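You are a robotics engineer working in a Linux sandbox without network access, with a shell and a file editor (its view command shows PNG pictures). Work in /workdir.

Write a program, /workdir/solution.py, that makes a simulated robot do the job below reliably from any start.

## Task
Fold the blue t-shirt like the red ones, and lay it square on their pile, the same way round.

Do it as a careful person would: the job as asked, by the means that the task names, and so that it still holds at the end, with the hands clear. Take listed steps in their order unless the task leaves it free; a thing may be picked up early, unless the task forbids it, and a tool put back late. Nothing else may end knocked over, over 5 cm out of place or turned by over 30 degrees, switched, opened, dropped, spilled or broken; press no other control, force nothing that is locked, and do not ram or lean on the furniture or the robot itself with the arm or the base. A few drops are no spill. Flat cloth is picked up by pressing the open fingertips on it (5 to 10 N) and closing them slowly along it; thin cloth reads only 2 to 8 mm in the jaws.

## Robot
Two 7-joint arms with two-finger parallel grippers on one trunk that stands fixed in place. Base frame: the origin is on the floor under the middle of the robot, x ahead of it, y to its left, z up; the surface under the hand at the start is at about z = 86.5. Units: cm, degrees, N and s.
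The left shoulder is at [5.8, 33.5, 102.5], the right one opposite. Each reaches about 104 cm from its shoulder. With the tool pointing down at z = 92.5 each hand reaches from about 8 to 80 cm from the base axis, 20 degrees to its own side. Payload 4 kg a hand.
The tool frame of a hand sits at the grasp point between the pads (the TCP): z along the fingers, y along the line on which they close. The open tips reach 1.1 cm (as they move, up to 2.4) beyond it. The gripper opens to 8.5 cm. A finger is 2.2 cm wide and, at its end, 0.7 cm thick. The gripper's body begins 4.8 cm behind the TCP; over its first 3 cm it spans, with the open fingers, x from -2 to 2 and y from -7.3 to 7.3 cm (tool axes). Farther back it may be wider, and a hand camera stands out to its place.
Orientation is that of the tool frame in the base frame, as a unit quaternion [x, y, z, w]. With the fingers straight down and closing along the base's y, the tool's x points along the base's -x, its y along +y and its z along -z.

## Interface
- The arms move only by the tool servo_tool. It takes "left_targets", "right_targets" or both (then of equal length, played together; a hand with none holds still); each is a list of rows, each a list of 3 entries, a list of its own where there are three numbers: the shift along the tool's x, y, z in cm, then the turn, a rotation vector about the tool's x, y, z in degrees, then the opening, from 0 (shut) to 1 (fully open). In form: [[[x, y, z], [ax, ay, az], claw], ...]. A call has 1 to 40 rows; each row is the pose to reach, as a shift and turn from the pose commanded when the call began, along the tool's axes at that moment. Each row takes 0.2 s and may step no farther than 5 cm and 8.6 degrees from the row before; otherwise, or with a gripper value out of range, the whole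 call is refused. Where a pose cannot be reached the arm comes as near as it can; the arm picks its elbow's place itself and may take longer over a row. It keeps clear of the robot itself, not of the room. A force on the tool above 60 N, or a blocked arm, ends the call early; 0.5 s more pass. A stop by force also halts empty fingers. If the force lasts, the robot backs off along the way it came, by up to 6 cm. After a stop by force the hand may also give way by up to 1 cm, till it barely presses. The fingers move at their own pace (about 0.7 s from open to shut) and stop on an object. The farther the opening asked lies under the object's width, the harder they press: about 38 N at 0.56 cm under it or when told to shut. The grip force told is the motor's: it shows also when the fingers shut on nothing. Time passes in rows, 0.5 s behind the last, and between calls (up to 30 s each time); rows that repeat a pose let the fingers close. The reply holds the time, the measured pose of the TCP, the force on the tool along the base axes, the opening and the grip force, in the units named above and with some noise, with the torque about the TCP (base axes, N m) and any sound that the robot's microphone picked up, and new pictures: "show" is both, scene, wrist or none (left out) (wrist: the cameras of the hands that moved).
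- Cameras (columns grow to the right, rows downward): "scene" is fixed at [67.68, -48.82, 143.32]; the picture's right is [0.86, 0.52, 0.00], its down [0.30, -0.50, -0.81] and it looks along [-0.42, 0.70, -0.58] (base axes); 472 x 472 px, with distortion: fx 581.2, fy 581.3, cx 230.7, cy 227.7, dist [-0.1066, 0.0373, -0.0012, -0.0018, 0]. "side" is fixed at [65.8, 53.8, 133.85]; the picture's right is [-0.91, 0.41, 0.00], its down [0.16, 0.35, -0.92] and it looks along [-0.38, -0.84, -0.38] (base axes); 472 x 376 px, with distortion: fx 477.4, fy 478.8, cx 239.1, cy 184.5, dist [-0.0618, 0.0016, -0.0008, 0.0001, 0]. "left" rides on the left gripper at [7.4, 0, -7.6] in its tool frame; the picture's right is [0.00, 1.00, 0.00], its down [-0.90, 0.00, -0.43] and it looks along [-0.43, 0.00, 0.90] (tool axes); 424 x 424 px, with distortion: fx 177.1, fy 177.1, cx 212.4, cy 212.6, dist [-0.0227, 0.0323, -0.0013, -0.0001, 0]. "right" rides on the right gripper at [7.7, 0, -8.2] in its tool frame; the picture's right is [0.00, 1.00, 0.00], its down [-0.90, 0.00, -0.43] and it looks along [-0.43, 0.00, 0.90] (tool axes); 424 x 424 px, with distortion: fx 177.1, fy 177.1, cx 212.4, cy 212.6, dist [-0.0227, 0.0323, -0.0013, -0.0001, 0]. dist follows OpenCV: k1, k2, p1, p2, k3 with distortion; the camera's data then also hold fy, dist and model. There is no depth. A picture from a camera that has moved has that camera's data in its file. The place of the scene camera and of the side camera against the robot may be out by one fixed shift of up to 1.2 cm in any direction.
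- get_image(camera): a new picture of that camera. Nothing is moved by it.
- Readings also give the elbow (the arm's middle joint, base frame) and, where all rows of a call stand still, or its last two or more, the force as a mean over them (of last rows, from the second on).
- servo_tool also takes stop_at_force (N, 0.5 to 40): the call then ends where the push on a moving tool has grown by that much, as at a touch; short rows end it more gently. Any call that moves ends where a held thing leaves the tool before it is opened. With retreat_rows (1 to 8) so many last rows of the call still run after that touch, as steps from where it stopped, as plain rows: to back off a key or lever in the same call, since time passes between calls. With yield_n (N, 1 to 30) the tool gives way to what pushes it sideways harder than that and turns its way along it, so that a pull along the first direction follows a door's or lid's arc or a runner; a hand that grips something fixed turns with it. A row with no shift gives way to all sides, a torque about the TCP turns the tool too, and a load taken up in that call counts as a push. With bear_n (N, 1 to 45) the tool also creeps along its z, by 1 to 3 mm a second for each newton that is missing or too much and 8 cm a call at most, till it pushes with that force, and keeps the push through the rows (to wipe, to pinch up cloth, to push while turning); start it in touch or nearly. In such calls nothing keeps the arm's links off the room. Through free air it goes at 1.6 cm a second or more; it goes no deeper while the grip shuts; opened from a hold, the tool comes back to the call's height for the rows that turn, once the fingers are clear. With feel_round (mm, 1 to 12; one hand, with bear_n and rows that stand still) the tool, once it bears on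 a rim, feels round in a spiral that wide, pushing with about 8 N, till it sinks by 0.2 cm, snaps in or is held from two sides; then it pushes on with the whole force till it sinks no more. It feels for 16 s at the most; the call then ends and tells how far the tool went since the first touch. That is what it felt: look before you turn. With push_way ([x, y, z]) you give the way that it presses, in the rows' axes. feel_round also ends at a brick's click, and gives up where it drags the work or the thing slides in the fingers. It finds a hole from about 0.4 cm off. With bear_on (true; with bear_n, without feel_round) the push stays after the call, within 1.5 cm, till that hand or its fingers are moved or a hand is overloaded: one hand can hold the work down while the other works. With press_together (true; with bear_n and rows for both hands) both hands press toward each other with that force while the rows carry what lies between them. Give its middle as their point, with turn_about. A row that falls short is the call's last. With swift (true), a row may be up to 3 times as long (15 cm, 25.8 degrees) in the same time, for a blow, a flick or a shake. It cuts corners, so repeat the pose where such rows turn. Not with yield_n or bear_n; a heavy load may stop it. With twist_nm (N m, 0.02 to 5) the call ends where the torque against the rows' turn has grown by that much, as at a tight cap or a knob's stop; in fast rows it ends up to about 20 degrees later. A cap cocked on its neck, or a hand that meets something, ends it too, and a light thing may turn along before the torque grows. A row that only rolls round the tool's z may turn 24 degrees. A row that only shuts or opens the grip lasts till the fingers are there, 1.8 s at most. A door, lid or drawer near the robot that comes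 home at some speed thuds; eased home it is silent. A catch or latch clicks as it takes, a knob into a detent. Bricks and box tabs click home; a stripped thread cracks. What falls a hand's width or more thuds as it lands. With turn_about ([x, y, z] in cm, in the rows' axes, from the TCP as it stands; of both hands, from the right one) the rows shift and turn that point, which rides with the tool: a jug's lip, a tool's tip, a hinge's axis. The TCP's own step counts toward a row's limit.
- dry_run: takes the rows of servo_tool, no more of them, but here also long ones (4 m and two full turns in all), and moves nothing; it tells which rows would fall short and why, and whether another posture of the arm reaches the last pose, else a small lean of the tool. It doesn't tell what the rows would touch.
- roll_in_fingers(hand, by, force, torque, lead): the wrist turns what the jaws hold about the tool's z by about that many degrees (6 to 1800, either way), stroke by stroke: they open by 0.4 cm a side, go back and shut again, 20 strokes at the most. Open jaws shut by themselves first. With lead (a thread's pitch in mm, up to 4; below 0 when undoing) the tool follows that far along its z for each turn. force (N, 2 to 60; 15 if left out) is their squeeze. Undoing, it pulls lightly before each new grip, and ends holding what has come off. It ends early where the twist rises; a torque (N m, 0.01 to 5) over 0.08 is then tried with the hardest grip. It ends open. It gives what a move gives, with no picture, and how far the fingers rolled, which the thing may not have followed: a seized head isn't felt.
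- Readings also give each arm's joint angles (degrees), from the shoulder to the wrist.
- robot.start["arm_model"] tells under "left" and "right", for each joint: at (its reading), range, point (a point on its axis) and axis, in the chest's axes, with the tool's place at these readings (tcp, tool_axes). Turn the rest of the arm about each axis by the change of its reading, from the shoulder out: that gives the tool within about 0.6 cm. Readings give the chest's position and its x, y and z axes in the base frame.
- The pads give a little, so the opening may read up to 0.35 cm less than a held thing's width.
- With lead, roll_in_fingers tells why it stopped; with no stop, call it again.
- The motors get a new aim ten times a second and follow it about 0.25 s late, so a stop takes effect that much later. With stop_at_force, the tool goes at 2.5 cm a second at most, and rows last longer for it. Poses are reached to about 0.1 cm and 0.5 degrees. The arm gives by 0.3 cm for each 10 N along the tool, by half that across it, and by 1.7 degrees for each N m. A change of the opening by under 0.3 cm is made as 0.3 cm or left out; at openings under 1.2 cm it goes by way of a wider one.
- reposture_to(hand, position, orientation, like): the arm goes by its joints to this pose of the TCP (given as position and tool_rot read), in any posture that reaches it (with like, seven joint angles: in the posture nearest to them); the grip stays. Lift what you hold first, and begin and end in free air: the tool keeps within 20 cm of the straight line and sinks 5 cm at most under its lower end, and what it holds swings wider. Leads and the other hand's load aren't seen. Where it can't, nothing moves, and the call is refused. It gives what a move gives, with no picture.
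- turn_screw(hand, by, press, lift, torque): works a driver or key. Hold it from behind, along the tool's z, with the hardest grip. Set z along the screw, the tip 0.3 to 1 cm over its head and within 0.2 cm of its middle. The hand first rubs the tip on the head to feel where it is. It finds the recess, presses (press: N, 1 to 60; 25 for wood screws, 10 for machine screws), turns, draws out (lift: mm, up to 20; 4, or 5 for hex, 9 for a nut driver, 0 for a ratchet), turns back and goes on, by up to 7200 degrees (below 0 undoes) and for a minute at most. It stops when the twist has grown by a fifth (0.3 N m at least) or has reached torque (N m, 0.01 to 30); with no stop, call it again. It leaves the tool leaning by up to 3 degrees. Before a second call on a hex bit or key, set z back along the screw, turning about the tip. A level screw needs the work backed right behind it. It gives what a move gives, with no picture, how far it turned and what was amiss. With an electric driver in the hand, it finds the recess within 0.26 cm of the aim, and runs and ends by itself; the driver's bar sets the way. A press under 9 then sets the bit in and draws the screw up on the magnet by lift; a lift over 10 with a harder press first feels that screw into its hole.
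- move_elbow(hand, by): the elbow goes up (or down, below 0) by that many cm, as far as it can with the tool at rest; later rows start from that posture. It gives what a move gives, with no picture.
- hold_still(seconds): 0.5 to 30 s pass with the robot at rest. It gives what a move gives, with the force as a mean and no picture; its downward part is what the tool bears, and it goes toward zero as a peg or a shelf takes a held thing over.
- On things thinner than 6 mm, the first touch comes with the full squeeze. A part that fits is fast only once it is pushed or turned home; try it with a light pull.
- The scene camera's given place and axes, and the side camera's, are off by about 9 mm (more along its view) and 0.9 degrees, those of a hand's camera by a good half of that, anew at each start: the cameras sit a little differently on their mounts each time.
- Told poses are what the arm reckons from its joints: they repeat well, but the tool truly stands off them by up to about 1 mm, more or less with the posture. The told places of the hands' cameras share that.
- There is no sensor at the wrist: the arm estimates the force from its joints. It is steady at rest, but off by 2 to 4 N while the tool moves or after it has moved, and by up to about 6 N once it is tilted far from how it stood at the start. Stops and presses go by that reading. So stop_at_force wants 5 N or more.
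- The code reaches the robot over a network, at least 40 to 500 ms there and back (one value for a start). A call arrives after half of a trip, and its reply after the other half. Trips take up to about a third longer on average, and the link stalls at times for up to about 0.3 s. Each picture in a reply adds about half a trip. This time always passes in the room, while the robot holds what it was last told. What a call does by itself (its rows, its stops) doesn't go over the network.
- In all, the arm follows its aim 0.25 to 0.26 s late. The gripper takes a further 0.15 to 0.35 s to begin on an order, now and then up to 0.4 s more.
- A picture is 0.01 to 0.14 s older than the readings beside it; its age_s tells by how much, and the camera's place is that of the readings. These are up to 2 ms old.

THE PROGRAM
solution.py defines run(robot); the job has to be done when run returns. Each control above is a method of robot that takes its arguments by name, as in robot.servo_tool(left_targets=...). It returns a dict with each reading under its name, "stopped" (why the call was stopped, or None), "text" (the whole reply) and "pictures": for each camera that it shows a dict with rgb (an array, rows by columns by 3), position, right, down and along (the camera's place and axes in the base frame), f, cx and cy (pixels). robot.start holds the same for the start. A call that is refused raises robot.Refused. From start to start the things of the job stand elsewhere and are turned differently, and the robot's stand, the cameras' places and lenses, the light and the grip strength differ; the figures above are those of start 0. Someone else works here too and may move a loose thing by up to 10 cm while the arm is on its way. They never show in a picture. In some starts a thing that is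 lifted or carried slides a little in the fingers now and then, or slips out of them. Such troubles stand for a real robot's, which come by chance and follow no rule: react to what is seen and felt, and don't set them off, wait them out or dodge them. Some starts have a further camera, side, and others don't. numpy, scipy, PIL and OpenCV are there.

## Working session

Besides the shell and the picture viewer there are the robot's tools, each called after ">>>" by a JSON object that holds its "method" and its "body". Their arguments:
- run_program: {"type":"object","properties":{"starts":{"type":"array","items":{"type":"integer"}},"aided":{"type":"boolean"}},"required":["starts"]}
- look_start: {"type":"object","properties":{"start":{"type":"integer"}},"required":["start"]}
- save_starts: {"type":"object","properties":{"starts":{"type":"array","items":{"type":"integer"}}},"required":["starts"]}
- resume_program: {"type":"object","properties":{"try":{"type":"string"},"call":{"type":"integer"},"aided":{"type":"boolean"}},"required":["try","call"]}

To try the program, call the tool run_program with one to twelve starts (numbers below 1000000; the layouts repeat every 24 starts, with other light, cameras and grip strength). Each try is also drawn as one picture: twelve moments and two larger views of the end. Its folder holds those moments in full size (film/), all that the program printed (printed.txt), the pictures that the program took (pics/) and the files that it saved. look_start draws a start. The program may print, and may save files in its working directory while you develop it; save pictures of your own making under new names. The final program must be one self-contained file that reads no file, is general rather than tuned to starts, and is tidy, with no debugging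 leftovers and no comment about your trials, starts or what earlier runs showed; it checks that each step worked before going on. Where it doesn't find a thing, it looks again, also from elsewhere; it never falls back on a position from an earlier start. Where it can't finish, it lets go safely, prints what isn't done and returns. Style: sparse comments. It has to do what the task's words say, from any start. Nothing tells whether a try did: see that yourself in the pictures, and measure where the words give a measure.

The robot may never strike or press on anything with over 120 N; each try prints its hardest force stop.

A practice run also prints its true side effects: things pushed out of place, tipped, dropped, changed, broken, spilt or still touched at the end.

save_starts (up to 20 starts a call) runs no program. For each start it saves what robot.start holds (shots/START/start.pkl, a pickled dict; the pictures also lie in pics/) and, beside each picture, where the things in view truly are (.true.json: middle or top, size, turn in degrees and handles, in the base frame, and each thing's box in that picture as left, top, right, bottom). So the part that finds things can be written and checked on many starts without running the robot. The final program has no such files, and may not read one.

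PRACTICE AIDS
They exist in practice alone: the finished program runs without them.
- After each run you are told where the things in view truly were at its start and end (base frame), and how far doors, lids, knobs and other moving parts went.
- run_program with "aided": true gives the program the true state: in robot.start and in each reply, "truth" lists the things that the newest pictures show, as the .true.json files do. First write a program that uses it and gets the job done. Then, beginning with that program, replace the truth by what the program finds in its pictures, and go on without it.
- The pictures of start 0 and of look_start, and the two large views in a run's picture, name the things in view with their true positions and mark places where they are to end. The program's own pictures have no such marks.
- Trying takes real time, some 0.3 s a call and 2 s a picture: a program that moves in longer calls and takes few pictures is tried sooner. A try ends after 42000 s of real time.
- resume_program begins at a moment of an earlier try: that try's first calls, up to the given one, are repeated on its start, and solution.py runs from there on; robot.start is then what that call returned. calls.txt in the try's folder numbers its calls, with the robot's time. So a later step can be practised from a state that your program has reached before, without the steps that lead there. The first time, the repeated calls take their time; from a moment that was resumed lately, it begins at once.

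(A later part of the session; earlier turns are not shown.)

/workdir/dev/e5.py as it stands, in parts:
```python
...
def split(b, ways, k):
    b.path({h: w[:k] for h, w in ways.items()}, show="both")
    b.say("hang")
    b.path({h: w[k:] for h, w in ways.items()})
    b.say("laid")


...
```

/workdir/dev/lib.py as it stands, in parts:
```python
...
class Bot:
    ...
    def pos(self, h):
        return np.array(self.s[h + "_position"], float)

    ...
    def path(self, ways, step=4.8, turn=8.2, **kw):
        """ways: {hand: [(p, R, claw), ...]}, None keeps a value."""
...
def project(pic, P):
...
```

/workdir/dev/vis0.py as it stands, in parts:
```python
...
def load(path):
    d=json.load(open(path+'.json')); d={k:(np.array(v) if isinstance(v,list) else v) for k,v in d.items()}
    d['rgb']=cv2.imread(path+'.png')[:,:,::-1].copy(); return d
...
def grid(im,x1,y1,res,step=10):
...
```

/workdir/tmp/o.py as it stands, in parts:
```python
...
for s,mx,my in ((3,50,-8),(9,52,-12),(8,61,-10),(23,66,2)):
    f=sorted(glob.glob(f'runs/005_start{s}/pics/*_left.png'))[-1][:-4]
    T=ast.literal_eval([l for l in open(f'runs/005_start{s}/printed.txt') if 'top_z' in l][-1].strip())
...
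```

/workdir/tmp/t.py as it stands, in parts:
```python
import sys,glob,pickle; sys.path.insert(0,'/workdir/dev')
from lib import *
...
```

```bash
cd /workdir; ls runs; ls runs/008_start2 runs/008_start2/pics; cat runs/008_start2/log.txt | cut -c1-330 | head -60
```

```text
003_start1
004_start1
005_start23
005_start3
005_start8
005_start9
006_start9
007_start9
008_start0
008_start13
008_start18
008_start2
008_start23
008_start3
008_start6
008_start7
008_start8
008_start9
runs/008_start2:
calls.txt
film
film.png
log.txt
pics
printed.txt
solution.py

runs/008_start2/pics:
000_left.json
000_left.png
000_right.json
000_right.png
000_scene.json
000_scene.png
000_side.json
000_side.png
005_left.json
005_left.png
005_right.json
005_right.png
006_left.json
006_left.png
006_right.json
006_right.png
008_left.json
008_left.png
008_right.json
008_right.png
016_left.json
016_left.png
016_right.json
016_right.png
028_left.json
028_left.png
028_right.json
028_right.png
037_left.json
037_left.png
037_right.json
037_right.png
045_left.json
045_left.png
045_right.json
045_right.png
view t 19.9 real 54 | l [60.77, 20.06, 116.09] F[2.3, 2.4, 1.5] o8.52 g0.2 q[25, 25, 17, 56, -4, 86, -80] | r [60.7, -24.08, 116.02] F[0.3, -0.4, 1.0] o8.52 g0.0 q[30, 25, 36, 59, -15, 86, -70]
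     {'top_z': 98.3, 'own_corners': [[63.9, 7.3, 86.8], [59.8, 7.8, 86.6], [54.4, 13.6, 86.6], [61.8, -3.6, 86.6]], 'lies_open': 0.21, 'neck': [54.1, 4.9, 87.1]}
view t 24.4 real 69 | l [60.67, 19.95, 109.93] F[1.8, 1.9, 2.7] o8.52 g0.0 q[10, 24, -8, 68, 8, 74, 42] | r [60.74, -23.94, 110.01] F[0.4, 0.2, 0.1] o8.52 g0.0 q[18, 22, 11, 71, -2, 72, 53]
     {'top_z': 98.3, 'own_corners': [[63.9, 7.3, 86.8], [59.8, 7.8, 86.6], [54.4, 13.6, 86.6], [61.8, -3.6, 86.6]], 'lies_open': 0.21, 'neck': [54.1, 4.9, 87.1]}
view t 27.3 real 82 | l [45.7, 11.95, 126.04] F[2.4, 0.7, 1.3] o8.52 g0.0 q[32, 13, -3, 54, 9, 101, -32] | r [45.72, -15.98, 125.95] F[0.6, 0.1, -0.7] o8.52 g0.0 q[40, 9, 15, 59, 4, 98, -24]
     {'top_z': 98.3, 'own_corners': [[63.9, 7.3, 86.8], [59.8, 7.8, 86.6], [54.4, 13.6, 86.6], [61.8, -3.6, 86.6]], 'lies_open': 0.21, 'neck': [54.1, 4.9, 87.1]}
at t 32.7 real 112 | l [35.08, 35.07, 121.94] F[1.0, 1.4, 1.9] o8.52 g0.1 q[8, -2, 12, 76, 0, 105, 4] | r [61.6, -2.58, 89.34] F[0.4, 0.5, 1.0] o4.32 g0.1 q[33, 52, 11, 54, -9, 75, -10]
     {'top_z': 97.0, 'own_corners': [[63.9, 7.3, 86.8], [59.8, 7.8, 86.6], [54.4, 13.6, 86.6], [61.8, -3.5, 86.6]], 'lies_open': 0.21, 'neck': [54.0, 4.8, 87.1]}
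pinched t 35.5 real 191 | l [35.06, 35.07, 121.95] F[0.7, 1.1, 1.9] o8.52 g0.0 q[8, -2, 12, 76, 0, 105, 4] | r [61.73, -2.51, 89.17] F[-1.6, -0.1, 4.5] o0.44 g10.3 q[33, 52, 11, 54, -9, 75, -10]
     {'top_z': 96.9, 'own_corners': [[63.9, 7.3, 86.8], [59.8, 7.8, 86.6], [54.4, 13.6, 86.6], [61.7, -2.7, 86.6]], 'lies_open': 0.21, 'neck': [54.1, 4.7, 87.1]}
laid t 43.7 real 401 | l [35.08, 35.06, 121.95] F[1.9, 2.2, 1.6] o8.52 g0.0 q[8, -2, 12, 76, 0, 105, 4] | r [62.63, -25.09, 94.74] F[0.4, -0.3, -0.1] o3.83 g0.0 q[15, 40, 14, 67, -9, 74, -2]
     {'top_z': 90.9, 'own_corners': [[63.4, 0.3, 87.2], [72.5, 20.7, 86.9], [63.3, 16.5, 86.6], [62.9, -26.1, 86.9]], 'lies_open': 0.45, 'neck': [66.2, -3.3, 88.9]}
view t 47.0 real 415 | l [45.78, 12.1, 125.99] F[2.4, 1.1, 1.5] o8.52 g0.1 q[30, 13, -5, 54, 10, 100, -32] | r [45.59, -15.98, 125.82] F[-0.1, -0.2, 0.6] o8.52 g0.0 q[36, 9, 10, 59, 5, 98, -25]
     {'top_z': 90.9, 'own_corners': [[63.4, 0.3, 87.2], [72.5, 20.7, 86.9], [63.3, 16.5, 86.6], [62.9, -26.1, 86.9]], 'lies_open': 0.45, 'neck': [66.2, -3.3, 88.9]}
at t 54.4 real 462 | l [72.24, 18.98, 89.38] F[0.1, 1.7, 0.8] o4.24 g0.1 q[-1, 69, -64, 34, 57, 94, -18] | r [63.16, -25.14, 89.45] F[0.9, 0.5, 0.3] o4.24 g0.1 q[15, 43, 15, 71, -11, 66, -12]
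     {'top_z': 90.9, 'own_corners': [[63.4, 0.3, 87.2], [72.5, 20.7, 86.7], [63.3, 16.5, 86.6], [63.0, -26.5, 87.0]], 'lies_open': 0.45, 'neck': [66.2, -3.3, 88.9]}
pinched t 57.2 real 545 | l [72.17, 18.81, 89.12] F[0.8, 1.1, 4.8] o0.33 g37.5 q[-2, 70, -66, 36, 59, 93, -19] | r [63.29, -25.12, 89.27] F[0.2, -0.3, 6.8] o0.33 g36.8 q[15, 44, 14, 71, -11, 66, -12]
     {'top_z': 90.7, 'own_corners': [[63.8, -0.5, 87.1], [72.3, 18.9, 86.7], [63.3, 16.4, 86.6], [63.6, -25.4, 87.1]], 'lies_open': 0.45, 'neck': [66.7, -4.2, 88.7]}
hang t 60.0 real 630 | l [48.19, 20.79, 116.93] F[0.4, 3.8, 1.9] o0.33 g36.8 q[-20, 35, -80, 60, 36, 109, -45] | r [48.17, -24.75, 116.8] F[0.1, 0.1, 0.0] o0.29 g37.0 q[19, 17, 13, 64, -4, 100, -8]
     {'top_z': 116.4, 'own_corners': [[47.9, 1.4, 94.2], [48.2, 20.8, 114.5], [40.5, 9.3, 86.6], [48.5, -24.9, 114.6]], 'lies_open': 0.31, 'neck': [42.8, -15.2, 93.4]}
stretch 0.5 t 61.4 real 671 | l [47.96, 21.25, 117.01] F[0.1, 1.2, 1.9] o0.33 g37.0 q[-21, 34, -81, 61, 36, 109, -44] | r [47.99, -25.4, 117.04] F[0.5, 0.5, -0.1] o0.29 g37.0 q[19, 16, 13, 65, -4, 99, -6]
     {'top_z': 116.7, 'own_corners': [[50.5, 0.9, 95.1], [48.0, 21.3, 114.6], [42.7, 9.2, 86.6], [48.3, -25.5, 114.8]], 'lies_open': 0.26, 'neck': [45.3, -14.8, 93.6]}
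stretch 1.0 t 62.8 real 709 | l [48.05, 21.91, 117.0] F[-1.6, 0.5, 1.5] o0.33 g36.7 q[-22, 34, -81, 61, 36, 108, -44] | r [48.08, -25.83, 116.9] F[-0.6, 1.2, 0.1] o0.29 g36.1 q[18, 16, 13, 65, -4, 99, -6]
     {'top_z': 116.5, 'own_corners': [[51.4, 0.9, 96.0], [48.1, 21.9, 114.5], [42.8, 9.3, 86.6], [48.4, -26.0, 114.7]], 'lies_open': 0.27, 'neck': [45.2, -14.7, 93.8]}
stretch 1.5 t 64.3 real 745 | l [47.99, 22.25, 116.98] F[-1.0, 0.1, 0.9] o0.33 g37.3 q[-23, 34, -81, 62, 36, 108, -43] | r [47.92, -26.34, 117.11] F[0.5, 1.2, -1.2] o0.29 g36.9 q[18, 15, 13, 66, -3, 99, -6]
     {'top_z': 116.8, 'own_corners': [[51.7, 0.8, 96.6], [48.0, 22.3, 114.5], [42.9, 9.1, 86.6], [48.3, -26.5, 114.9]], 'lies_open': 0.27, 'neck': [45.3, -14.8, 94.2]}
stretch 0.0 t 65.7 real 779 | l [47.94, 20.93, 117.01] F[1.3, 1.2, 1.7] o0.33 g37.3 q[-21, 34, -80, 61, 36, 108, -45] | r [48.01, -24.85, 116.88] F[0.9, -0.8, 0.4] o0.29 g37.2 q[19, 16, 13, 65, -4, 100, -8]
     {'top_z': 116.5, 'own_corners': [[51.2, 1.4, 94.1], [48.0, 21.0, 114.6], [42.9, 9.4, 86.6], [48.3, -25.0, 114.7]], 'lies_open': 0.25, 'neck': [45.0, -14.6, 93.3]}
laid t 69.9 real 881 | l [74.7, 20.86, 94.81] F[1.6, 2.1, 0.6] o3.83 g0.1 q[0, 66, -63, 26, 56, 96, -23] | r [74.82, -24.74, 94.84] F[-0.1, -1.0, -1.1] o3.8 g0.0 q[10, 58, 13, 30, -12, 88, -3]
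     {'top_z': 89.5, 'own_corners': [[60.2, 2.4, 86.7], [74.7, 22.4, 86.7], [43.3, 7.4, 87.3], [75.9, -26.3, 87.4]], 'lies_open': 0.72, 'neck': [53.4, -16.7, 86.7]}
view t 74.1 real 896 | l [45.82, 11.72, 125.9] F[1.9, -0.4, 1.6] o8.52 g0.0 q[-4, 25, -76, 53, 42, 109, -52] | r [45.69, -16.09, 125.93] F[0.6, -1.1, -0.1] o8.48 g0.0 q[36, 9, 12, 59, 4, 98, -24]
     {'top_z': 89.5, 'own_corners': [[60.2, 2.4, 86.7], [74.7, 22.4, 86.7], [43.3, 7.4, 87.3], [75.9, -26.3, 87.4]], 'lies_open': 0.72, 'neck': [53.4, -16.7, 86.7]}
at t 79.9 real 950 | l [43.68, 6.59, 89.33] F[-0.4, 0.9, 1.8] o4.28 g0.2 q[-1, 46, -62, 96, 44, 67, -95] | r [74.8, -26.1, 89.63] F[1.2, -0.5, 0.7] o4.28 g0.1 q[14, 59, 28, 40, -25, 80, -109]
     {'top_z': 89.5, 'own_corners': [[60.2, 2.4, 86.7], [74.7, 22.4, 86.7], [43.1, 7.4, 87.0], [75.8, -26.4, 87.2]], 'lies_open': 0.73, 'neck': [53.4, -16.7, 86.7]}
pinched t 83.3 real 1108 | l [43.73, 6.4, 89.11] F[1.9, 1.3, 4.6] o0.44 g4.6 q[-1, 46, -62, 95, 43, 66, -95] | r [74.69, -25.95, 89.21] F[-1.0, 1.5, 2.0] o0.48 g8.9 q[14, 59, 28, 42, -25, 79, -109]
     {'top_z': 89.5, 'own_corners': [[60.2, 2.4, 86.7], [74.8, 22.5, 86.7], [43.5, 6.4, 87.7], [74.9, -26.1, 87.3]], 'lies_open': 0.69, 'neck': [54.6, -15.8, 86.9]}
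hang t 86.5 real 1213 | l [47.9, 18.76, 124.82] F[0.9, 0.1, 1.0] o0.29 g36.7 q[-14, 32, -84, 47, 42, 117, -23] | r [48.12, -22.75, 125.07] F[0.5, 0.7, 0.1] o0.44 g8.4 q[38, 17, 42, 51, -14, 109, -161]
     {'top_z': 124.8, 'own_corners': [[46.6, -17.5, 90.6], [49.3, 12.2, 89.1], [48.0, 18.8, 123.4], [48.3, -22.8, 123.1]], 'lies_open': 0.2, 'neck': [45.1, -3.3, 112.6]}
laid t 91.5 real 1351 | l [77.78, 18.91, 94.91] F[1.2, 1.9, 0.8] o3.8 g0.1 q[2, 66, -60, 26, 56, 90, -2] | r [77.59, -22.74, 94.6] F[0.5, -0.8, -0.5] o3.83 g0.1 q[16, 59, 34, 32, -30, 84, -156]
     {'top_z': 89.7, 'own_corners': [[47.9, -17.6, 86.7], [47.3, 13.6, 87.1], [79.0, 20.1, 88.2], [78.0, -22.7, 88.3]], 'lies_open': 0.73, 'neck': [68.7, -3.2, 87.1]}
view t 96.8 real 1373 | l [45.7, 12.09, 125.97] F[2.5, 1.0, 2.8] o8.52 g0.0 q[-4, 24, -73, 53, 38, 108, -50] | r [45.61, -16.01, 125.97] F[-1.3, 0.7, -0.3] o8.52 g0.0 q[39, 9, 14, 60, 4, 98, -24]
     {'top_z': 89.7, 'own_corners': [[47.9, -17.6, 86.7], [47.3, 13.6, 87.1], [79.0, 20.1, 88.2], [78.0, -22.7, 88.3]], 'lies_open': 0.73, 'neck': [68.7, -3.2, 87.1]}
at t 99.9 real 1405 | l [48.69, 12.2, 89.28] F[1.3, 1.2, 1.5] o4.24 g0.1 q[-5, 43, -53, 93, 37, 64, -102] | r [49.01, -16.32, 89.28] F[0.1, -1.0, 0.5] o4.24 g0.0 q[34, 30, 20, 97, -12, 55, -55]
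     {'top_z': 89.7, 'own_corners': [[47.9, -17.6, 86.7], [47.3, 13.6, 87.0], [79.0, 20.1, 88.2], [78.0, -22.7, 88.3]], 'lies_open': 0.73, 'neck': [68.7, -3.2, 87.1]}
pinched t 103.3 real 1553 | l [48.78, 12.27, 89.11] F[1.8, -1.5, 4.4] o0.4 g8.7 q[-6, 43, -53, 93, 37, 63, -101] | r [49.37, -16.35, 89.12] F[0.7, 2.1, 3.9] o0.29 g36.9 q[34, 31, 20, 97, -13, 55, -55]
     {'top_z': 89.7, 'own_corners': [[49.4, -16.5, 86.7], [48.7, 12.3, 86.6], [77.6, 20.0, 88.2], [76.9, -22.8, 88.3]], 'lies_open': 0.7, 'neck': [67.5, -3.2, 87.1]}
hang t 106.7 real 1684 | l [47.97, 11.21, 132.87] F[1.2, 2.1, 1.2] o0.4 g8.2 q[4, 23, -60, 35, 32, 111, -83] | r [47.86, -15.57, 132.77] F[0.3, -0.6, -0.1] o0.29 g36.7 q[36, 12, 23, 42, -8, 106, -65]
     {'top_z': 132.3, 'own_corners': [[48.6, -15.4, 130.5], [48.7, 10.8, 130.5], [48.0, 12.7, 97.4], [48.1, -18.2, 97.1]], 'lies_open': 0.15, 'neck': [50.5, -2.4, 91.2]}
laid t 113.7 real 1905 | l [42.75, 11.61, 94.83] F[0.7, 1.5, 0.6] o3.8 g0.1 q[-8, 34, -59, 98, 31, 67, -103] | r [42.74, -15.51, 94.85] F[0.8, -0.2, -0.7] o3.87 g0.1 q[41, 20, 21, 103, -8, 59, -64]
     {'top_z': 89.6, 'own_corners': [[41.5, -17.1, 86.7], [42.2, 12.6, 86.7], [73.0, 14.1, 86.6], [73.2, -17.7, 86.6]], 'lies_open': 0.95, 'neck': [83.1, -3.2, 86.7]}
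view t 116.5 real 1914 | l [45.7, 11.96, 125.96] F[1.1, 1.1, 1.7] o8.52 g0.1 q[-4, 24, -74, 53, 39, 108, -50] | r [45.6, -16.02, 125.93] F[0.7, -1.1, 0.7] o8.52 g0.0 q[41, 9, 17, 59, 4, 98, -24]
     {'top_z': 89.6, 'own_corners': [[41.5, -17.1, 86.7], [42.2, 12.6, 86.7], [73.0, 14.1, 86.6], [73.2, -17.7, 86.6]], 'lies_open': 0.95, 'neck': [83.1, -3.2, 86.7]}
```

```bash
cd /workdir/dev; cat vis0.py | head -40; cat > orth.py <<'E'
"""python3 orth.py out.png skip run1 run2 ...: one row of merged top views per run"""
import sys,glob,os,re,json
sys.path.insert(0,'/workdir/dev')
import numpy as np,cv2
from vis0 import load
from lib import project
def top(pics,x0,x1,y0,y1,res,z=87.0):
    X,Y=np.meshgrid(np.arange(x1,x0,-res),np.arange(y1,y0,-res),indexing='ij')
    acc=np.zeros(X.shape+(3,));W=np.zeros(X.shape)
    for p in pics:
        u,v=project(p,np.stack([X,Y,np.full_like(X,z)],-1))
        h,w=p['rgb'].shape[:2]
        between=(np.abs(u-p['cx'])<0.24*p['f'])&(v<p['cy']+0.6*p['f'])
        seen=(u>1)&(u<w-2)&(v>1)&((v<p['cy']+0.08*p['f'])|between)
        rgb=cv2.remap(p['rgb'].astype(np.float32),u.astype(np.float32),v.astype(np.float32),cv2.INTER_CUBIC)
        off=np.hypot(X-p['position'][0],Y-p['position'][1])/(p['position'][2]-z)
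        wt=seen/(0.3+off**2)**8
        acc+=rgb*wt[...,None];W+=wt
    return np.clip(acc/np.maximum(W,1e-12)[...,None],0,255).astype(np.uint8)
if __name__=='__main__':
    rows=[];skip=int(sys.argv[2]);res=float(os.environ.get('RES',0.25))
    for r in sys.argv[3:]:
        ns=sorted({f.split('/')[-1][:3] for f in glob.glob(r+'/pics/*_left.png')})[skip:]
        row=[]
        for n in ns:
            pics=[load(f'{r}/pics/{n}_{h}') for h in('left','right') if os.path.exists(f'{r}/pics/{n}_{h}.png')]
            cx=pics[0]['position'][0]+8;cy=np.mean([p['position'][1] for p in pics])
            im=top(pics,cx-30,cx+30,cy-36,cy+36,res)[...,::-1].copy()
            cv2.putText(im,r.split('_')[-1]+' '+n,(3,12),0,0.45,(0,255,255),1)
            row.append(im[:int(60/res),:int(72/res)])
        rows.append(np.hstack(row))
    w=max(r.shape[1] for r in rows)
    cv2.imwrite(sys.argv[1],np.vstack([np.pad(r,((0,2),(0,w-r.shape[1]),(0,0))) for r in rows]))
E
cd ..; python3 dev/orth.py tmp/a.png 4 runs/008_start{0,2,18,23,8}; python3 dev/orth.py tmp/b.png 4 runs/008_start{3,6,7,9,13}
```

```text
import numpy as np, cv2, json, pickle
def load(path):
    d=json.load(open(path+'.json')); d={k:(np.array(v) if isinstance(v,list) else v) for k,v in d.items()}
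    d['rgb']=cv2.imread(path+'.png')[:,:,::-1].copy(); return d
def project(pic,P):
    d=np.asarray(P,float)-pic['position']
    z=d@pic['along']; zz=np.maximum(z,1e-3)
    x=d@pic['right']/zz; y=d@pic['down']/zz
    k1,k2,p1,p2,k3=pic.get('dist',np.zeros(5))
    r2=np.minimum(x*x+y*y,9); g=1+r2*(k1+r2*(k2+r2*k3))
    u=pic['cx']+pic['f']*(x*g+2*p1*x*y+p2*(r2+2*x*x)); v=pic['cy']+pic.get('fy',pic['f'])*(y*g+p1*(r2+2*y*y)+2*p2*x*y)
    return np.where(z>0,u,-1e4),np.where(z>0,v,-1e4)
def ortho(pic,x0,x1,y0,y1,z,res):
    X,Y=np.meshgrid(np.arange(x1,x0,-res),np.arange(y1,y0,-res),indexing='ij')
    u,v=project(pic,np.stack([X,Y,np.full_like(X,z)],-1))
    return cv2.remap(pic['rgb'],u.astype(np.float32),v.astype(np.float32),cv2.INTER_LINEAR)
def grid(im,x1,y1,res,step=10):
    im=im.copy()
    for x in range(-100,200,step):
        r=int(round((x1-x)/res))
        if 0<=r<im.shape[0]: cv2.line(im,(0,r),(8,r),(0,255,0),1); cv2.putText(im,str(x),(9,r+4),0,0.35,(0,255,0),1)
        for y in range(-200,200,step):
            c=int(round((y1-y)/res))
            if 0<=r<im.shape[0] and 0<=c<im.shape[1]: im[max(r-1,0):r+1,max(c-1,0):c+1]=(0,255,0)
    for y in range(-200,200,step):
        c=int(round((y1-y)/res))
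        if 0<=c<im.shape[1]: cv2.putText(im,str(y),(c-8,10),0,0.35,(0,255,0),1)
    return im
```

View /workdir/tmp/a.png

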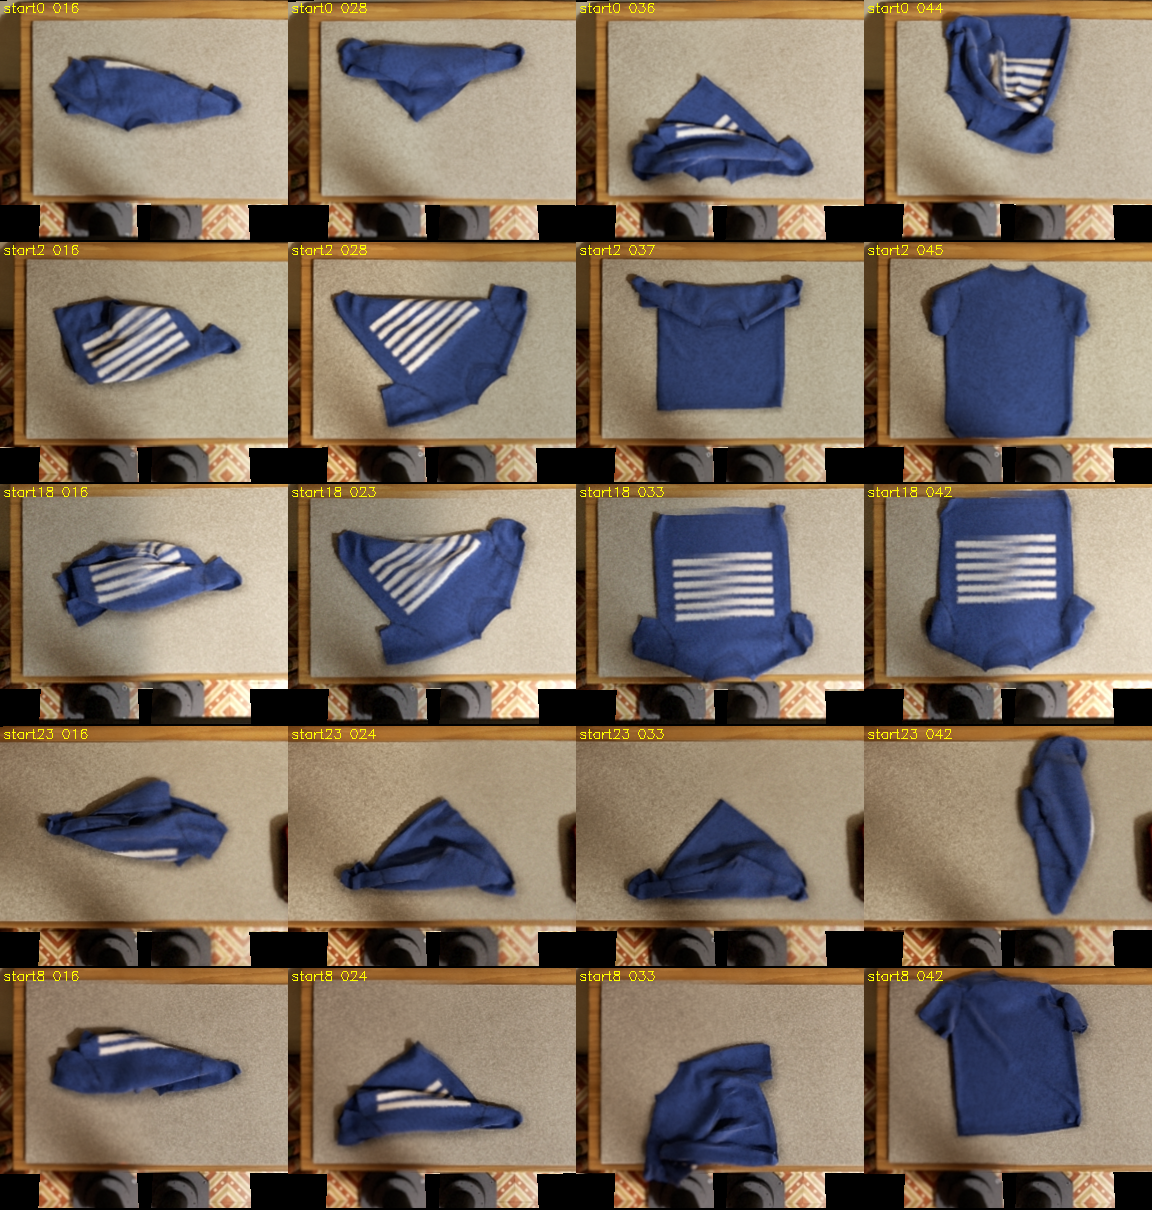

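View /workdir/tmp/b.png

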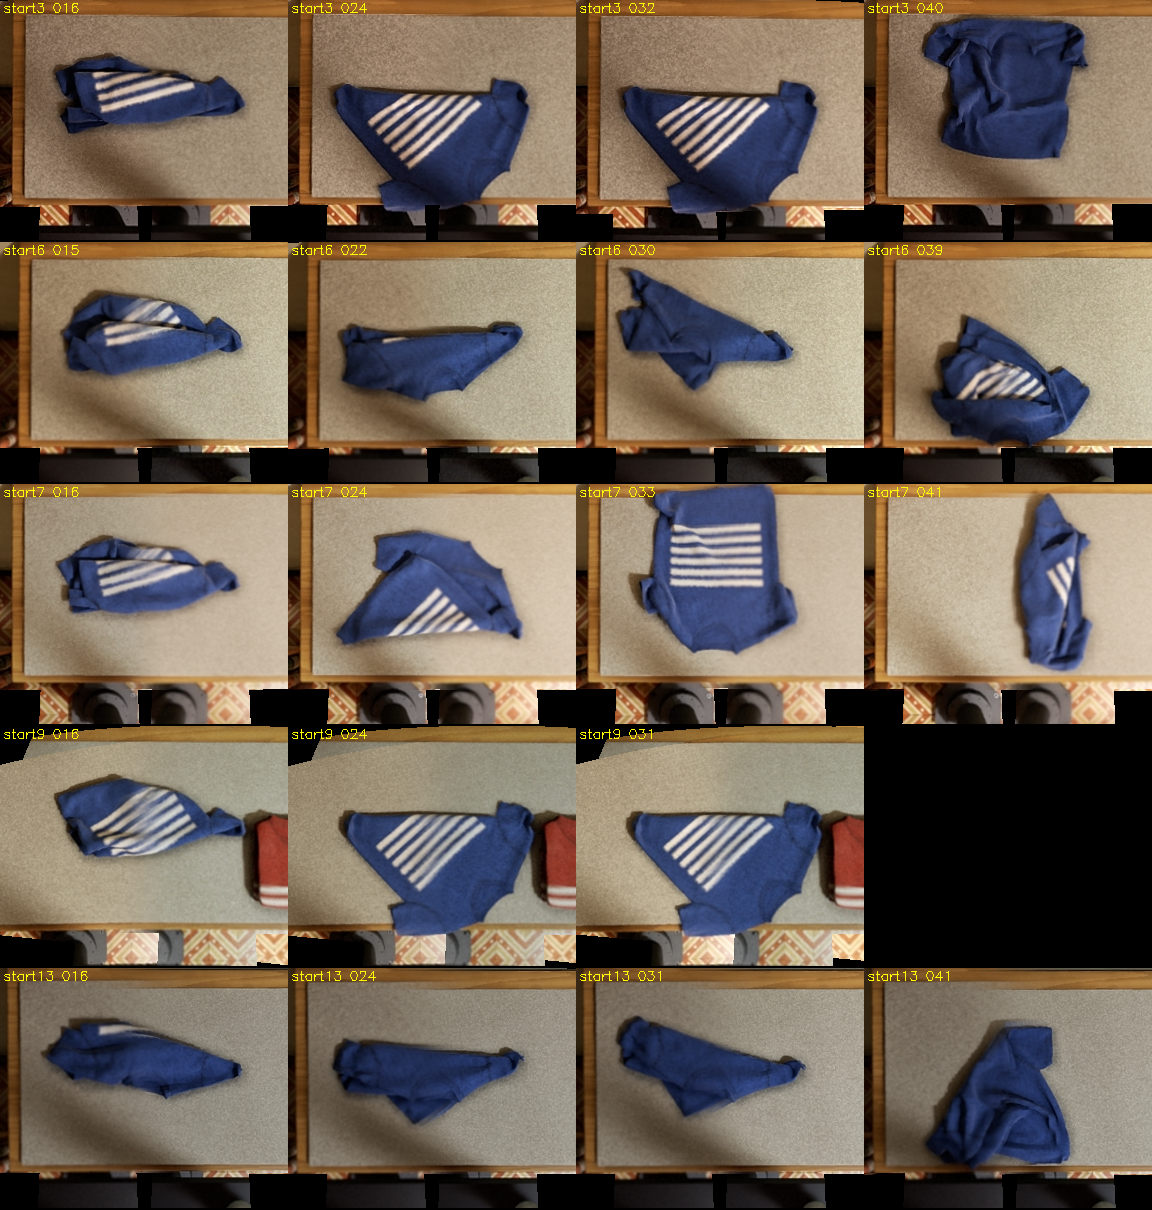

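```bash
cd /workdir; cat runs/008_start3/calls.txt | cut -c1-200 | sed -n 12,24p; grep -v top_z runs/008_start3/log.txt | cut -c1-260 | sed -n 11,17p; grep  top_z runs/008_start3/log.txt | sed -n 11,16p;  grep -v top_z runs/008_start9/log.txt | cut -c1-260 | sed -n 11,17p; grep top_z runs/008_start9/log.txt | sed -n 11,16p
```

```text
12 57.0 s servo_tool
13 60.3 s servo_tool
14 65.3 s servo_tool
15 68.1 s servo_tool
16 70.9 s servo_tool
17 74.5 s servo_tool
18 77.3 s servo_tool
19 82.9 s servo_tool
20 86.7 s servo_tool
21 90.0 s servo_tool
22 93.4 s servo_tool
23 96.5 s servo_tool
24 102.1 s servo_tool
laid t 65.3 real 798 | l [55.04, 20.37, 94.84] F[-0.5, -0.9, -1.3] o3.84 g0.1 q[13, 31, -3, 83, 1, 66, -15] | r [54.9, -23.8, 94.8] F[-0.1, 0.3, -0.2] o3.84 g0.1 q[11, 30, 1, 85, -1, 65, -10]
view t 68.1 real 814 | l [35.9, 12.17, 126.0] F[1.0, -0.3, -0.5] o8.51 g0.1 q[32, 2, -12, 67, 11, 100, -41] | r [35.96, -15.85, 126.14] F[1.1, -1.8, -1.1] o8.51 g0.1 q[28, -2, -9, 70, 9, 99, -35]
at t 74.5 real 833 | l [26.24, 6.52, 89.41] F[0.5, -0.5, -0.7] o4.24 g0.0 q[39, 17, -16, 120, 6, 44, -78] | r [35.07, -34.89, 121.96] F[2.3, 0.1, 0.6] o8.51 g0.0 q[10, -2, 14, 76, 0, 106, 4]
pinched t 77.3 real 866 | l [26.46, 6.52, 88.92] F[0.4, 1.0, -1.7] o0.0 g24.1 q[39, 18, -16, 120, 7, 43, -78] | r [35.06, -34.88, 121.96] F[2.4, 0.2, 0.6] o8.51 g0.1 q[10, -2, 14, 76, 0, 106, 4]
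flipped t 82.9 real 889 | l [80.72, 6.73, 102.51] F[-2.9, -1.2, -4.9] o0.29 g4.5 q[20, 46, -3, 53, 10, 46, -46] | r [34.95, -34.87, 122.05] F[-0.8, 1.0, 1.4] o8.51 g0.1 q[10, -2, 14, 76, 0, 106, 4]
view t 86.7 real 905 | l [36.22, 12.06, 128.65] F[1.8, 0.5, -1.8] o8.51 g0.2 q[32, 5, -12, 58, 11, 107, -41] | r [36.06, -15.63, 125.91] F[0.7, -1.5, 1.2] o8.51 g0.0 q[27, -1, -10, 70, 9, 99, -35]
at t 90.0 real 932 | l [29.84, -2.22, 89.3] F[0.5, -0.4, 0.4] o4.29 g0.2 q[43, 28, -18, 103, 11, 51, -39] | r [46.37, -20.25, 89.27] F[2.4, 1.5, 0.0] o4.24 g0.1 q[17, 26, -1, 104, 1, 50, -44]
     {'top_z': 89.5, 'own_corners': [[42.0, 3.8, 86.7], [54.7, 21.9, 87.5], [26.0, 7.5, 82.1], [55.3, -24.7, 87.4]], 'lies_open': 0.71, 'neck': [34.0, -16.3, 86.7]}
     {'top_z': 89.5, 'own_corners': [[42.0, 3.8, 86.7], [54.7, 21.9, 87.5], [26.0, 7.5, 82.1], [55.3, -24.7, 87.4]], 'lies_open': 0.71, 'neck': [34.0, -16.3, 86.7]}
     {'top_z': 89.5, 'own_corners': [[42.0, 3.8, 86.7], [54.7, 21.9, 87.5], [26.0, 7.5, 82.1], [55.3, -24.7, 87.4]], 'lies_open': 0.71, 'neck': [34.0, -16.3, 86.7]}
     {'top_z': 89.5, 'own_corners': [[42.0, 3.8, 86.7], [54.7, 21.9, 87.5], [26.0, 7.5, 82.1], [55.3, -24.7, 87.4]], 'lies_open': 0.71, 'neck': [34.0, -16.3, 86.7]}
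     {'top_z': 89.5, 'own_corners': [[42.0, 3.8, 86.7], [54.7, 21.9, 87.5], [26.0, 7.5, 82.1], [55.3, -24.7, 87.4]], 'lies_open': 0.71, 'neck': [34.0, -16.3, 86.7]}
     {'top_z': 89.5, 'own_corners': [[42.0, 3.8, 86.7], [54.7, 21.9, 87.5], [26.0, 7.5, 82.1], [55.3, -24.7, 87.4]], 'lies_open': 0.71, 'neck': [34.0, -16.3, 86.7]}
laid t 64.3 real 748 | l [59.79, -0.91, 94.84] F[-0.2, 0.9, -3.4] o3.84 g0.0 q[35, 50, 7, 47, -5, 83, -30] | r [59.76, -45.52, 94.93] F[-0.2, -0.8, -0.6] o3.81 g0.1 q[-12, 37, 2, 72, -2, 71, 15]
view t 67.2 real 760 | l [40.55, -8.11, 125.94] F[0.8, 0.8, -0.1] o8.51 g0.1 q[52, 24, 5, 39, -3, 101, -49] | r [40.73, -37.0, 126.02] F[-1.0, 0.1, 0.8] o8.51 g0.1 q[-8, -3, 0, 72, -2, 97, 8]
at t 72.2 real 783 | l [31.52, -15.26, 89.41] F[-0.8, 0.6, -1.4] o4.24 g0.2 q[66, 39, 7, 78, -5, 62, -78] | r [35.04, -35.03, 122.04] F[0.3, 1.3, 0.5] o8.51 g0.1 q[-7, -2, -2, 76, 0, 105, 4]
pinched t 75.7 real 827 | l [31.55, -15.18, 88.78] F[-1.4, 3.5, -1.1] o0.0 g19.5 q[66, 40, 7, 79, -5, 62, -78] | r [35.04, -35.03, 122.04] F[0.3, 1.4, 0.5] o8.51 g0.0 q[-7, -2, -2, 76, 0, 105, 4]
flipped t 80.8 real 849 | l [85.51, -13.69, 101.55] F[-8.7, 3.0, -2.8] o0.45 g2.7 q[32, 57, 4, 46, -9, 20, -44] | r [35.03, -35.03, 122.07] F[1.0, 0.8, 0.2] o8.51 g0.1 q[-7, -2, -2, 76, 0, 105, 4]
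view t 85.3 real 864 | l [40.7, -8.19, 125.88] F[0.6, 0.3, -0.8] o8.51 g0.1 q[51, 23, 2, 39, -1, 100, -50] | r [40.76, -37.24, 125.98] F[-1.6, 0.9, 0.1] o8.51 g0.1 q[-9, -3, 0, 72, -2, 97, 9]
at t 89.4 real 892 | l [58.99, -2.95, 89.29] F[-0.1, 1.6, 1.0] o4.29 g0.2 q[35, 53, 2, 51, -2, 76, -29] | r [47.98, -19.18, 89.32] F[0.2, 0.9, 1.0] o4.24 g0.1 q[13, 28, -8, 101, 5, 51, -117]
     {'top_z': 89.2, 'own_corners': [[46.5, -19.1, 86.9], [59.3, -0.6, 87.8], [31.1, -14.3, 83.1], [60.8, -47.2, 87.8]], 'lies_open': 0.73, 'neck': [39.9, -38.1, 86.7]}
     {'top_z': 89.2, 'own_corners': [[46.5, -19.1, 86.9], [59.3, -0.6, 87.8], [31.1, -14.3, 83.1], [60.8, -47.2, 87.8]], 'lies_open': 0.73, 'neck': [39.9, -38.1, 86.7]}
     {'top_z': 89.2, 'own_corners': [[46.5, -19.1, 86.9], [59.3, -0.6, 87.8], [31.1, -14.3, 83.1], [60.8, -47.2, 87.8]], 'lies_open': 0.73, 'neck': [39.9, -38.1, 86.7]}
     {'top_z': 89.2, 'own_corners': [[46.5, -19.1, 86.9], [59.3, -0.6, 87.8], [31.1, -14.3, 83.1], [60.8, -47.2, 87.8]], 'lies_open': 0.73, 'neck': [39.9, -38.1, 86.7]}
     {'top_z': 89.2, 'own_corners': [[46.5, -19.1, 86.9], [59.3, -0.6, 87.8], [31.1, -14.3, 83.1], [60.8, -47.2, 87.8]], 'lies_open': 0.73, 'neck': [39.9, -38.1, 86.7]}
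     {'top_z': 89.2, 'own_corners': [[46.5, -19.1, 86.9], [59.3, -0.6, 87.8], [31.1, -14.3, 83.1], [60.8, -47.2, 87.8]], 'lies_open': 0.73, 'neck': [39.9, -38.1, 86.7]}
```

View /workdir/runs/008_start3/film.png

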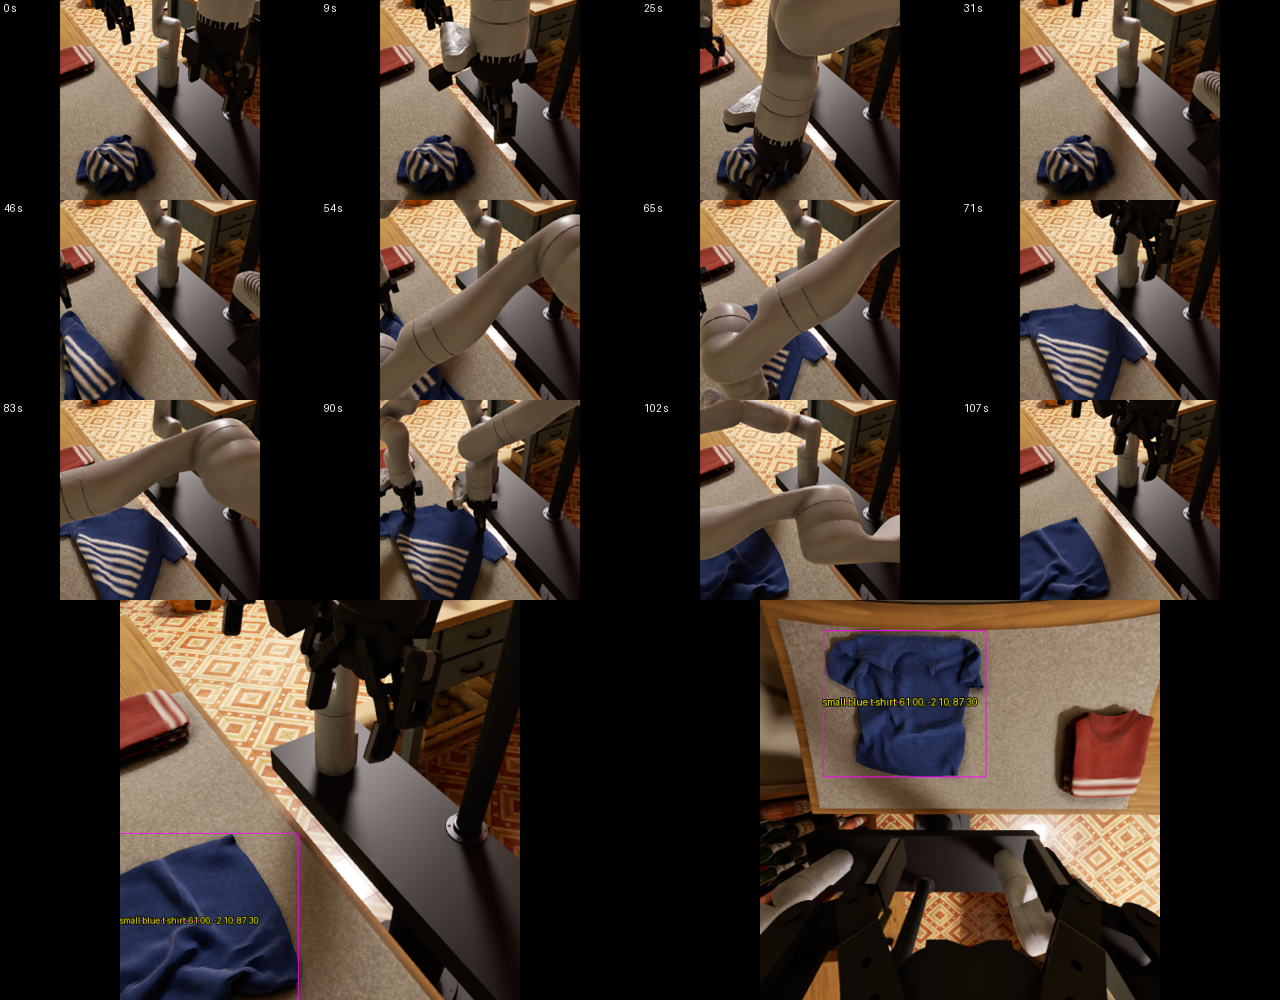

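```bash
cd /workdir; cat > dev/logs.py <<'E'
import re,ast,numpy as np
def read(run):
    out=[];L=open(run+'/log.txt').read().splitlines()
    for i,l in enumerate(L):
        if l.startswith(' ') or '|' not in l: continue
        d={'tag':l.split(' t ')[0],'t':float(l.split(' t ')[1].split()[0])}
        for h,s in zip('lr',l.split('|')[1:]):
            d[h]=np.array(ast.literal_eval(re.search(r'\[.*?\]',s).group()));d[h+'o']=float(re.search(r' o([-\d.]+)',s).group(1));d[h+'g']=float(re.search(r' g([-\d.]+)',s).group(1))
        if i+1<len(L) and L[i+1].startswith('    '):
            t=ast.literal_eval(L[i+1].strip());d['K']=np.array(t['own_corners']+[t['neck']]);d['open']=t['lies_open']
        out.append(d)
    return out
E
cat > tmp/z.py <<'E'
import sys;sys.path.insert(0,'dev')
from logs import *;from orth import *
ims=[]
for s in (2,18,3,9,7,0,6,13,23,8):
    r=f'runs/008_start{s}';L=read(r)
    v=[d for d in L if d['tag']=='view'][3];K=v['K']
    hg=[d for d in L if d['tag']=='hang'][0];pn=[d for d in L if d['tag']=='pinched'][1]
    n=np.linalg.norm
    print(s,'S3H1 %.1f S3S2 %.1f H1S2 %.1f'%(n(K[3]-K[1]),n(K[3]-K[2]),n(K[1]-K[2])),'z',K[1,2],K[2,2],'hang z',hg['K'][:,2],'o',pn['lo'],pn['ro'],hg['lo'],hg['ro'])
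    nn=sorted({f.split('/')[-1][:3] for f in glob.glob(r+'/pics/*_left.png')})[4]
    pics=[load(f'{r}/pics/{nn}_{h}') for h in('left','right')]
    c=K[1]+(K[3]-K[1])*0.15;im=top(pics,c[0]-14,c[0]+14,c[1]-14,c[1]+14,0.1,87.5)[:280,:280,::-1]
    im=(255*(im/255.)**0.65).astype(np.uint8).copy()
    for k,name in zip(K,('H0','H1','S2','S3','N')):
        p=(int((c[1]+14-k[1])*10),int((c[0]+14-k[0])*10));cv2.circle(im,p,2,(0,0,255),-1);cv2.putText(im,name,p,0,0.4,(0,255,255),1)
    cv2.putText(im,str(s),(3,14),0,0.5,(0,0,0),2);ims.append(im)
cv2.imwrite('tmp/a.png',np.vstack([np.hstack(ims[:5]),np.hstack(ims[5:])]))
E
python3 tmp/z.py
```

```text
2 S3H1 47.8 S3S2 42.6 H1S2 10.1 z 86.9 86.6 hang z [ 94.2 114.5  86.6 114.6  93.4] o 0.33 0.33 0.33 0.29
18 S3H1 44.5 S3S2 39.9 H1S2 9.4 z 87.7 86.6 hang z [ 93.5 115.4  86.6 114.5  93.6] o 0.28 0.45 0.28 0.45
3 S3H1 46.4 S3S2 42.9 H1S2 11.2 z 87.5 86.6 hang z [ 94.2 114.8  86.6 114.3  93.2] o 0.35 0.56 0.35 0.35
9 S3H1 46.7 S3S2 41.8 H1S2 9.2 z 86.8 86.6 hang z [ 95.9 115.1  86.6 114.7  93.7] o 0.56 0.67 0.51 0.64
7 S3H1 45.0 S3S2 40.0 H1S2 10.5 z 87.1 86.6 hang z [ 94.1 115.1  86.6 114.6  93.2] o 0.31 0.54 0.31 0.37
0 S3H1 47.0 S3S2 47.4 H1S2 1.3 z 87.2 87.3 hang z [ 92.6 114.4 114.1 114.9 108.2] o 0.64 0.36 0.64 0.36
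6 S3H1 44.7 S3S2 42.1 H1S2 6.9 z 86.7 86.6 hang z [ 93.3 114.3 108.3 114.7 102. ] o 0.4 0.35 0.35 0.35
13 S3H1 43.9 S3S2 45.1 H1S2 2.3 z 87.7 87.3 hang z [ 92.3 114.  113.5 115.2 106.1] o 0.67 0.41 0.64 0.35
23 S3H1 41.3 S3S2 42.8 H1S2 3.7 z 86.9 88.0 hang z [ 92.7 114.  114.  115.3 111.2] o 0.71 0.4 0.67 0.4
8 S3H1 45.2 S3S2 45.3 H1S2 5.0 z 86.6 86.6 hang z [ 93.  113.3 113.2 115.1 105. ] o 0.41 0.44 0.41 0.44
```

View /workdir/tmp/a.png

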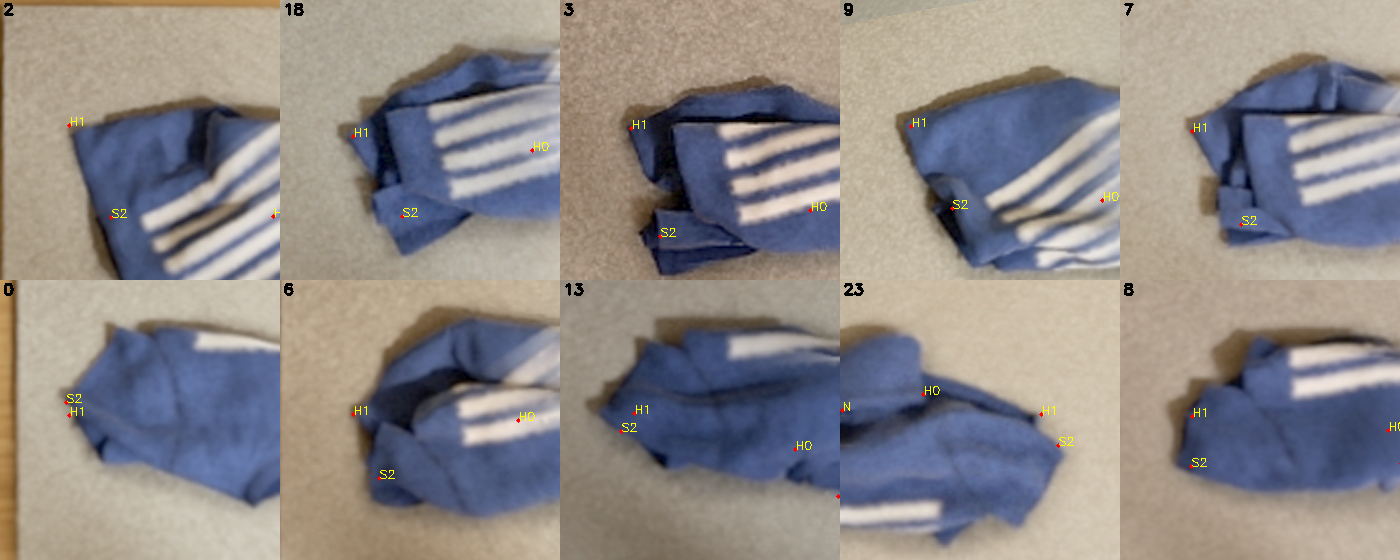

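```bash
cd /workdir; cat > dev/zoom.py <<'E'
"""python3 zoom.py out.png res run:pic:cx:cy:half ..."""
import sys;sys.path.insert(0,'/workdir/dev')
from orth import *
from vis0 import grid
res=float(sys.argv[2]);ims=[]
for a in sys.argv[3:]:
    r,n,cx,cy,hf,*z=a.split(':');cx,cy,hf=float(cx),float(cy),float(hf);r='/workdir/runs/'+r
    pics=[load(f'{r}/pics/{n[:3]}_{h}') for h in('left','right') if os.path.exists(f'{r}/pics/{n[:3]}_{h}.png') and (len(n)==3 or n[3]==h[0])]
    k=int(2*hf/res);im=top(pics,cx-hf,cx+hf,cy-hf,cy+hf,res,float(z[0]) if z else 87)[:k,:k,::-1]
    ims.append(grid((255*(im/255.)**0.7).astype(np.uint8),cx+hf,cy+hf,res,5))
c=int(os.environ.get('C',2))
while len(ims)%c: ims.append(ims[0]*0)
cv2.imwrite(sys.argv[1],np.vstack([np.hstack(ims[i:i+c]) for i in range(0,len(ims),c)]))
E
python3 dev/zoom.py tmp/a.png 0.1 008_start2:045:62:-2:28 008_start2:028:60:-2:28 008_start18:033:58:-7:28 008_start8:042:66:0:28
```

```text
(no output)
```

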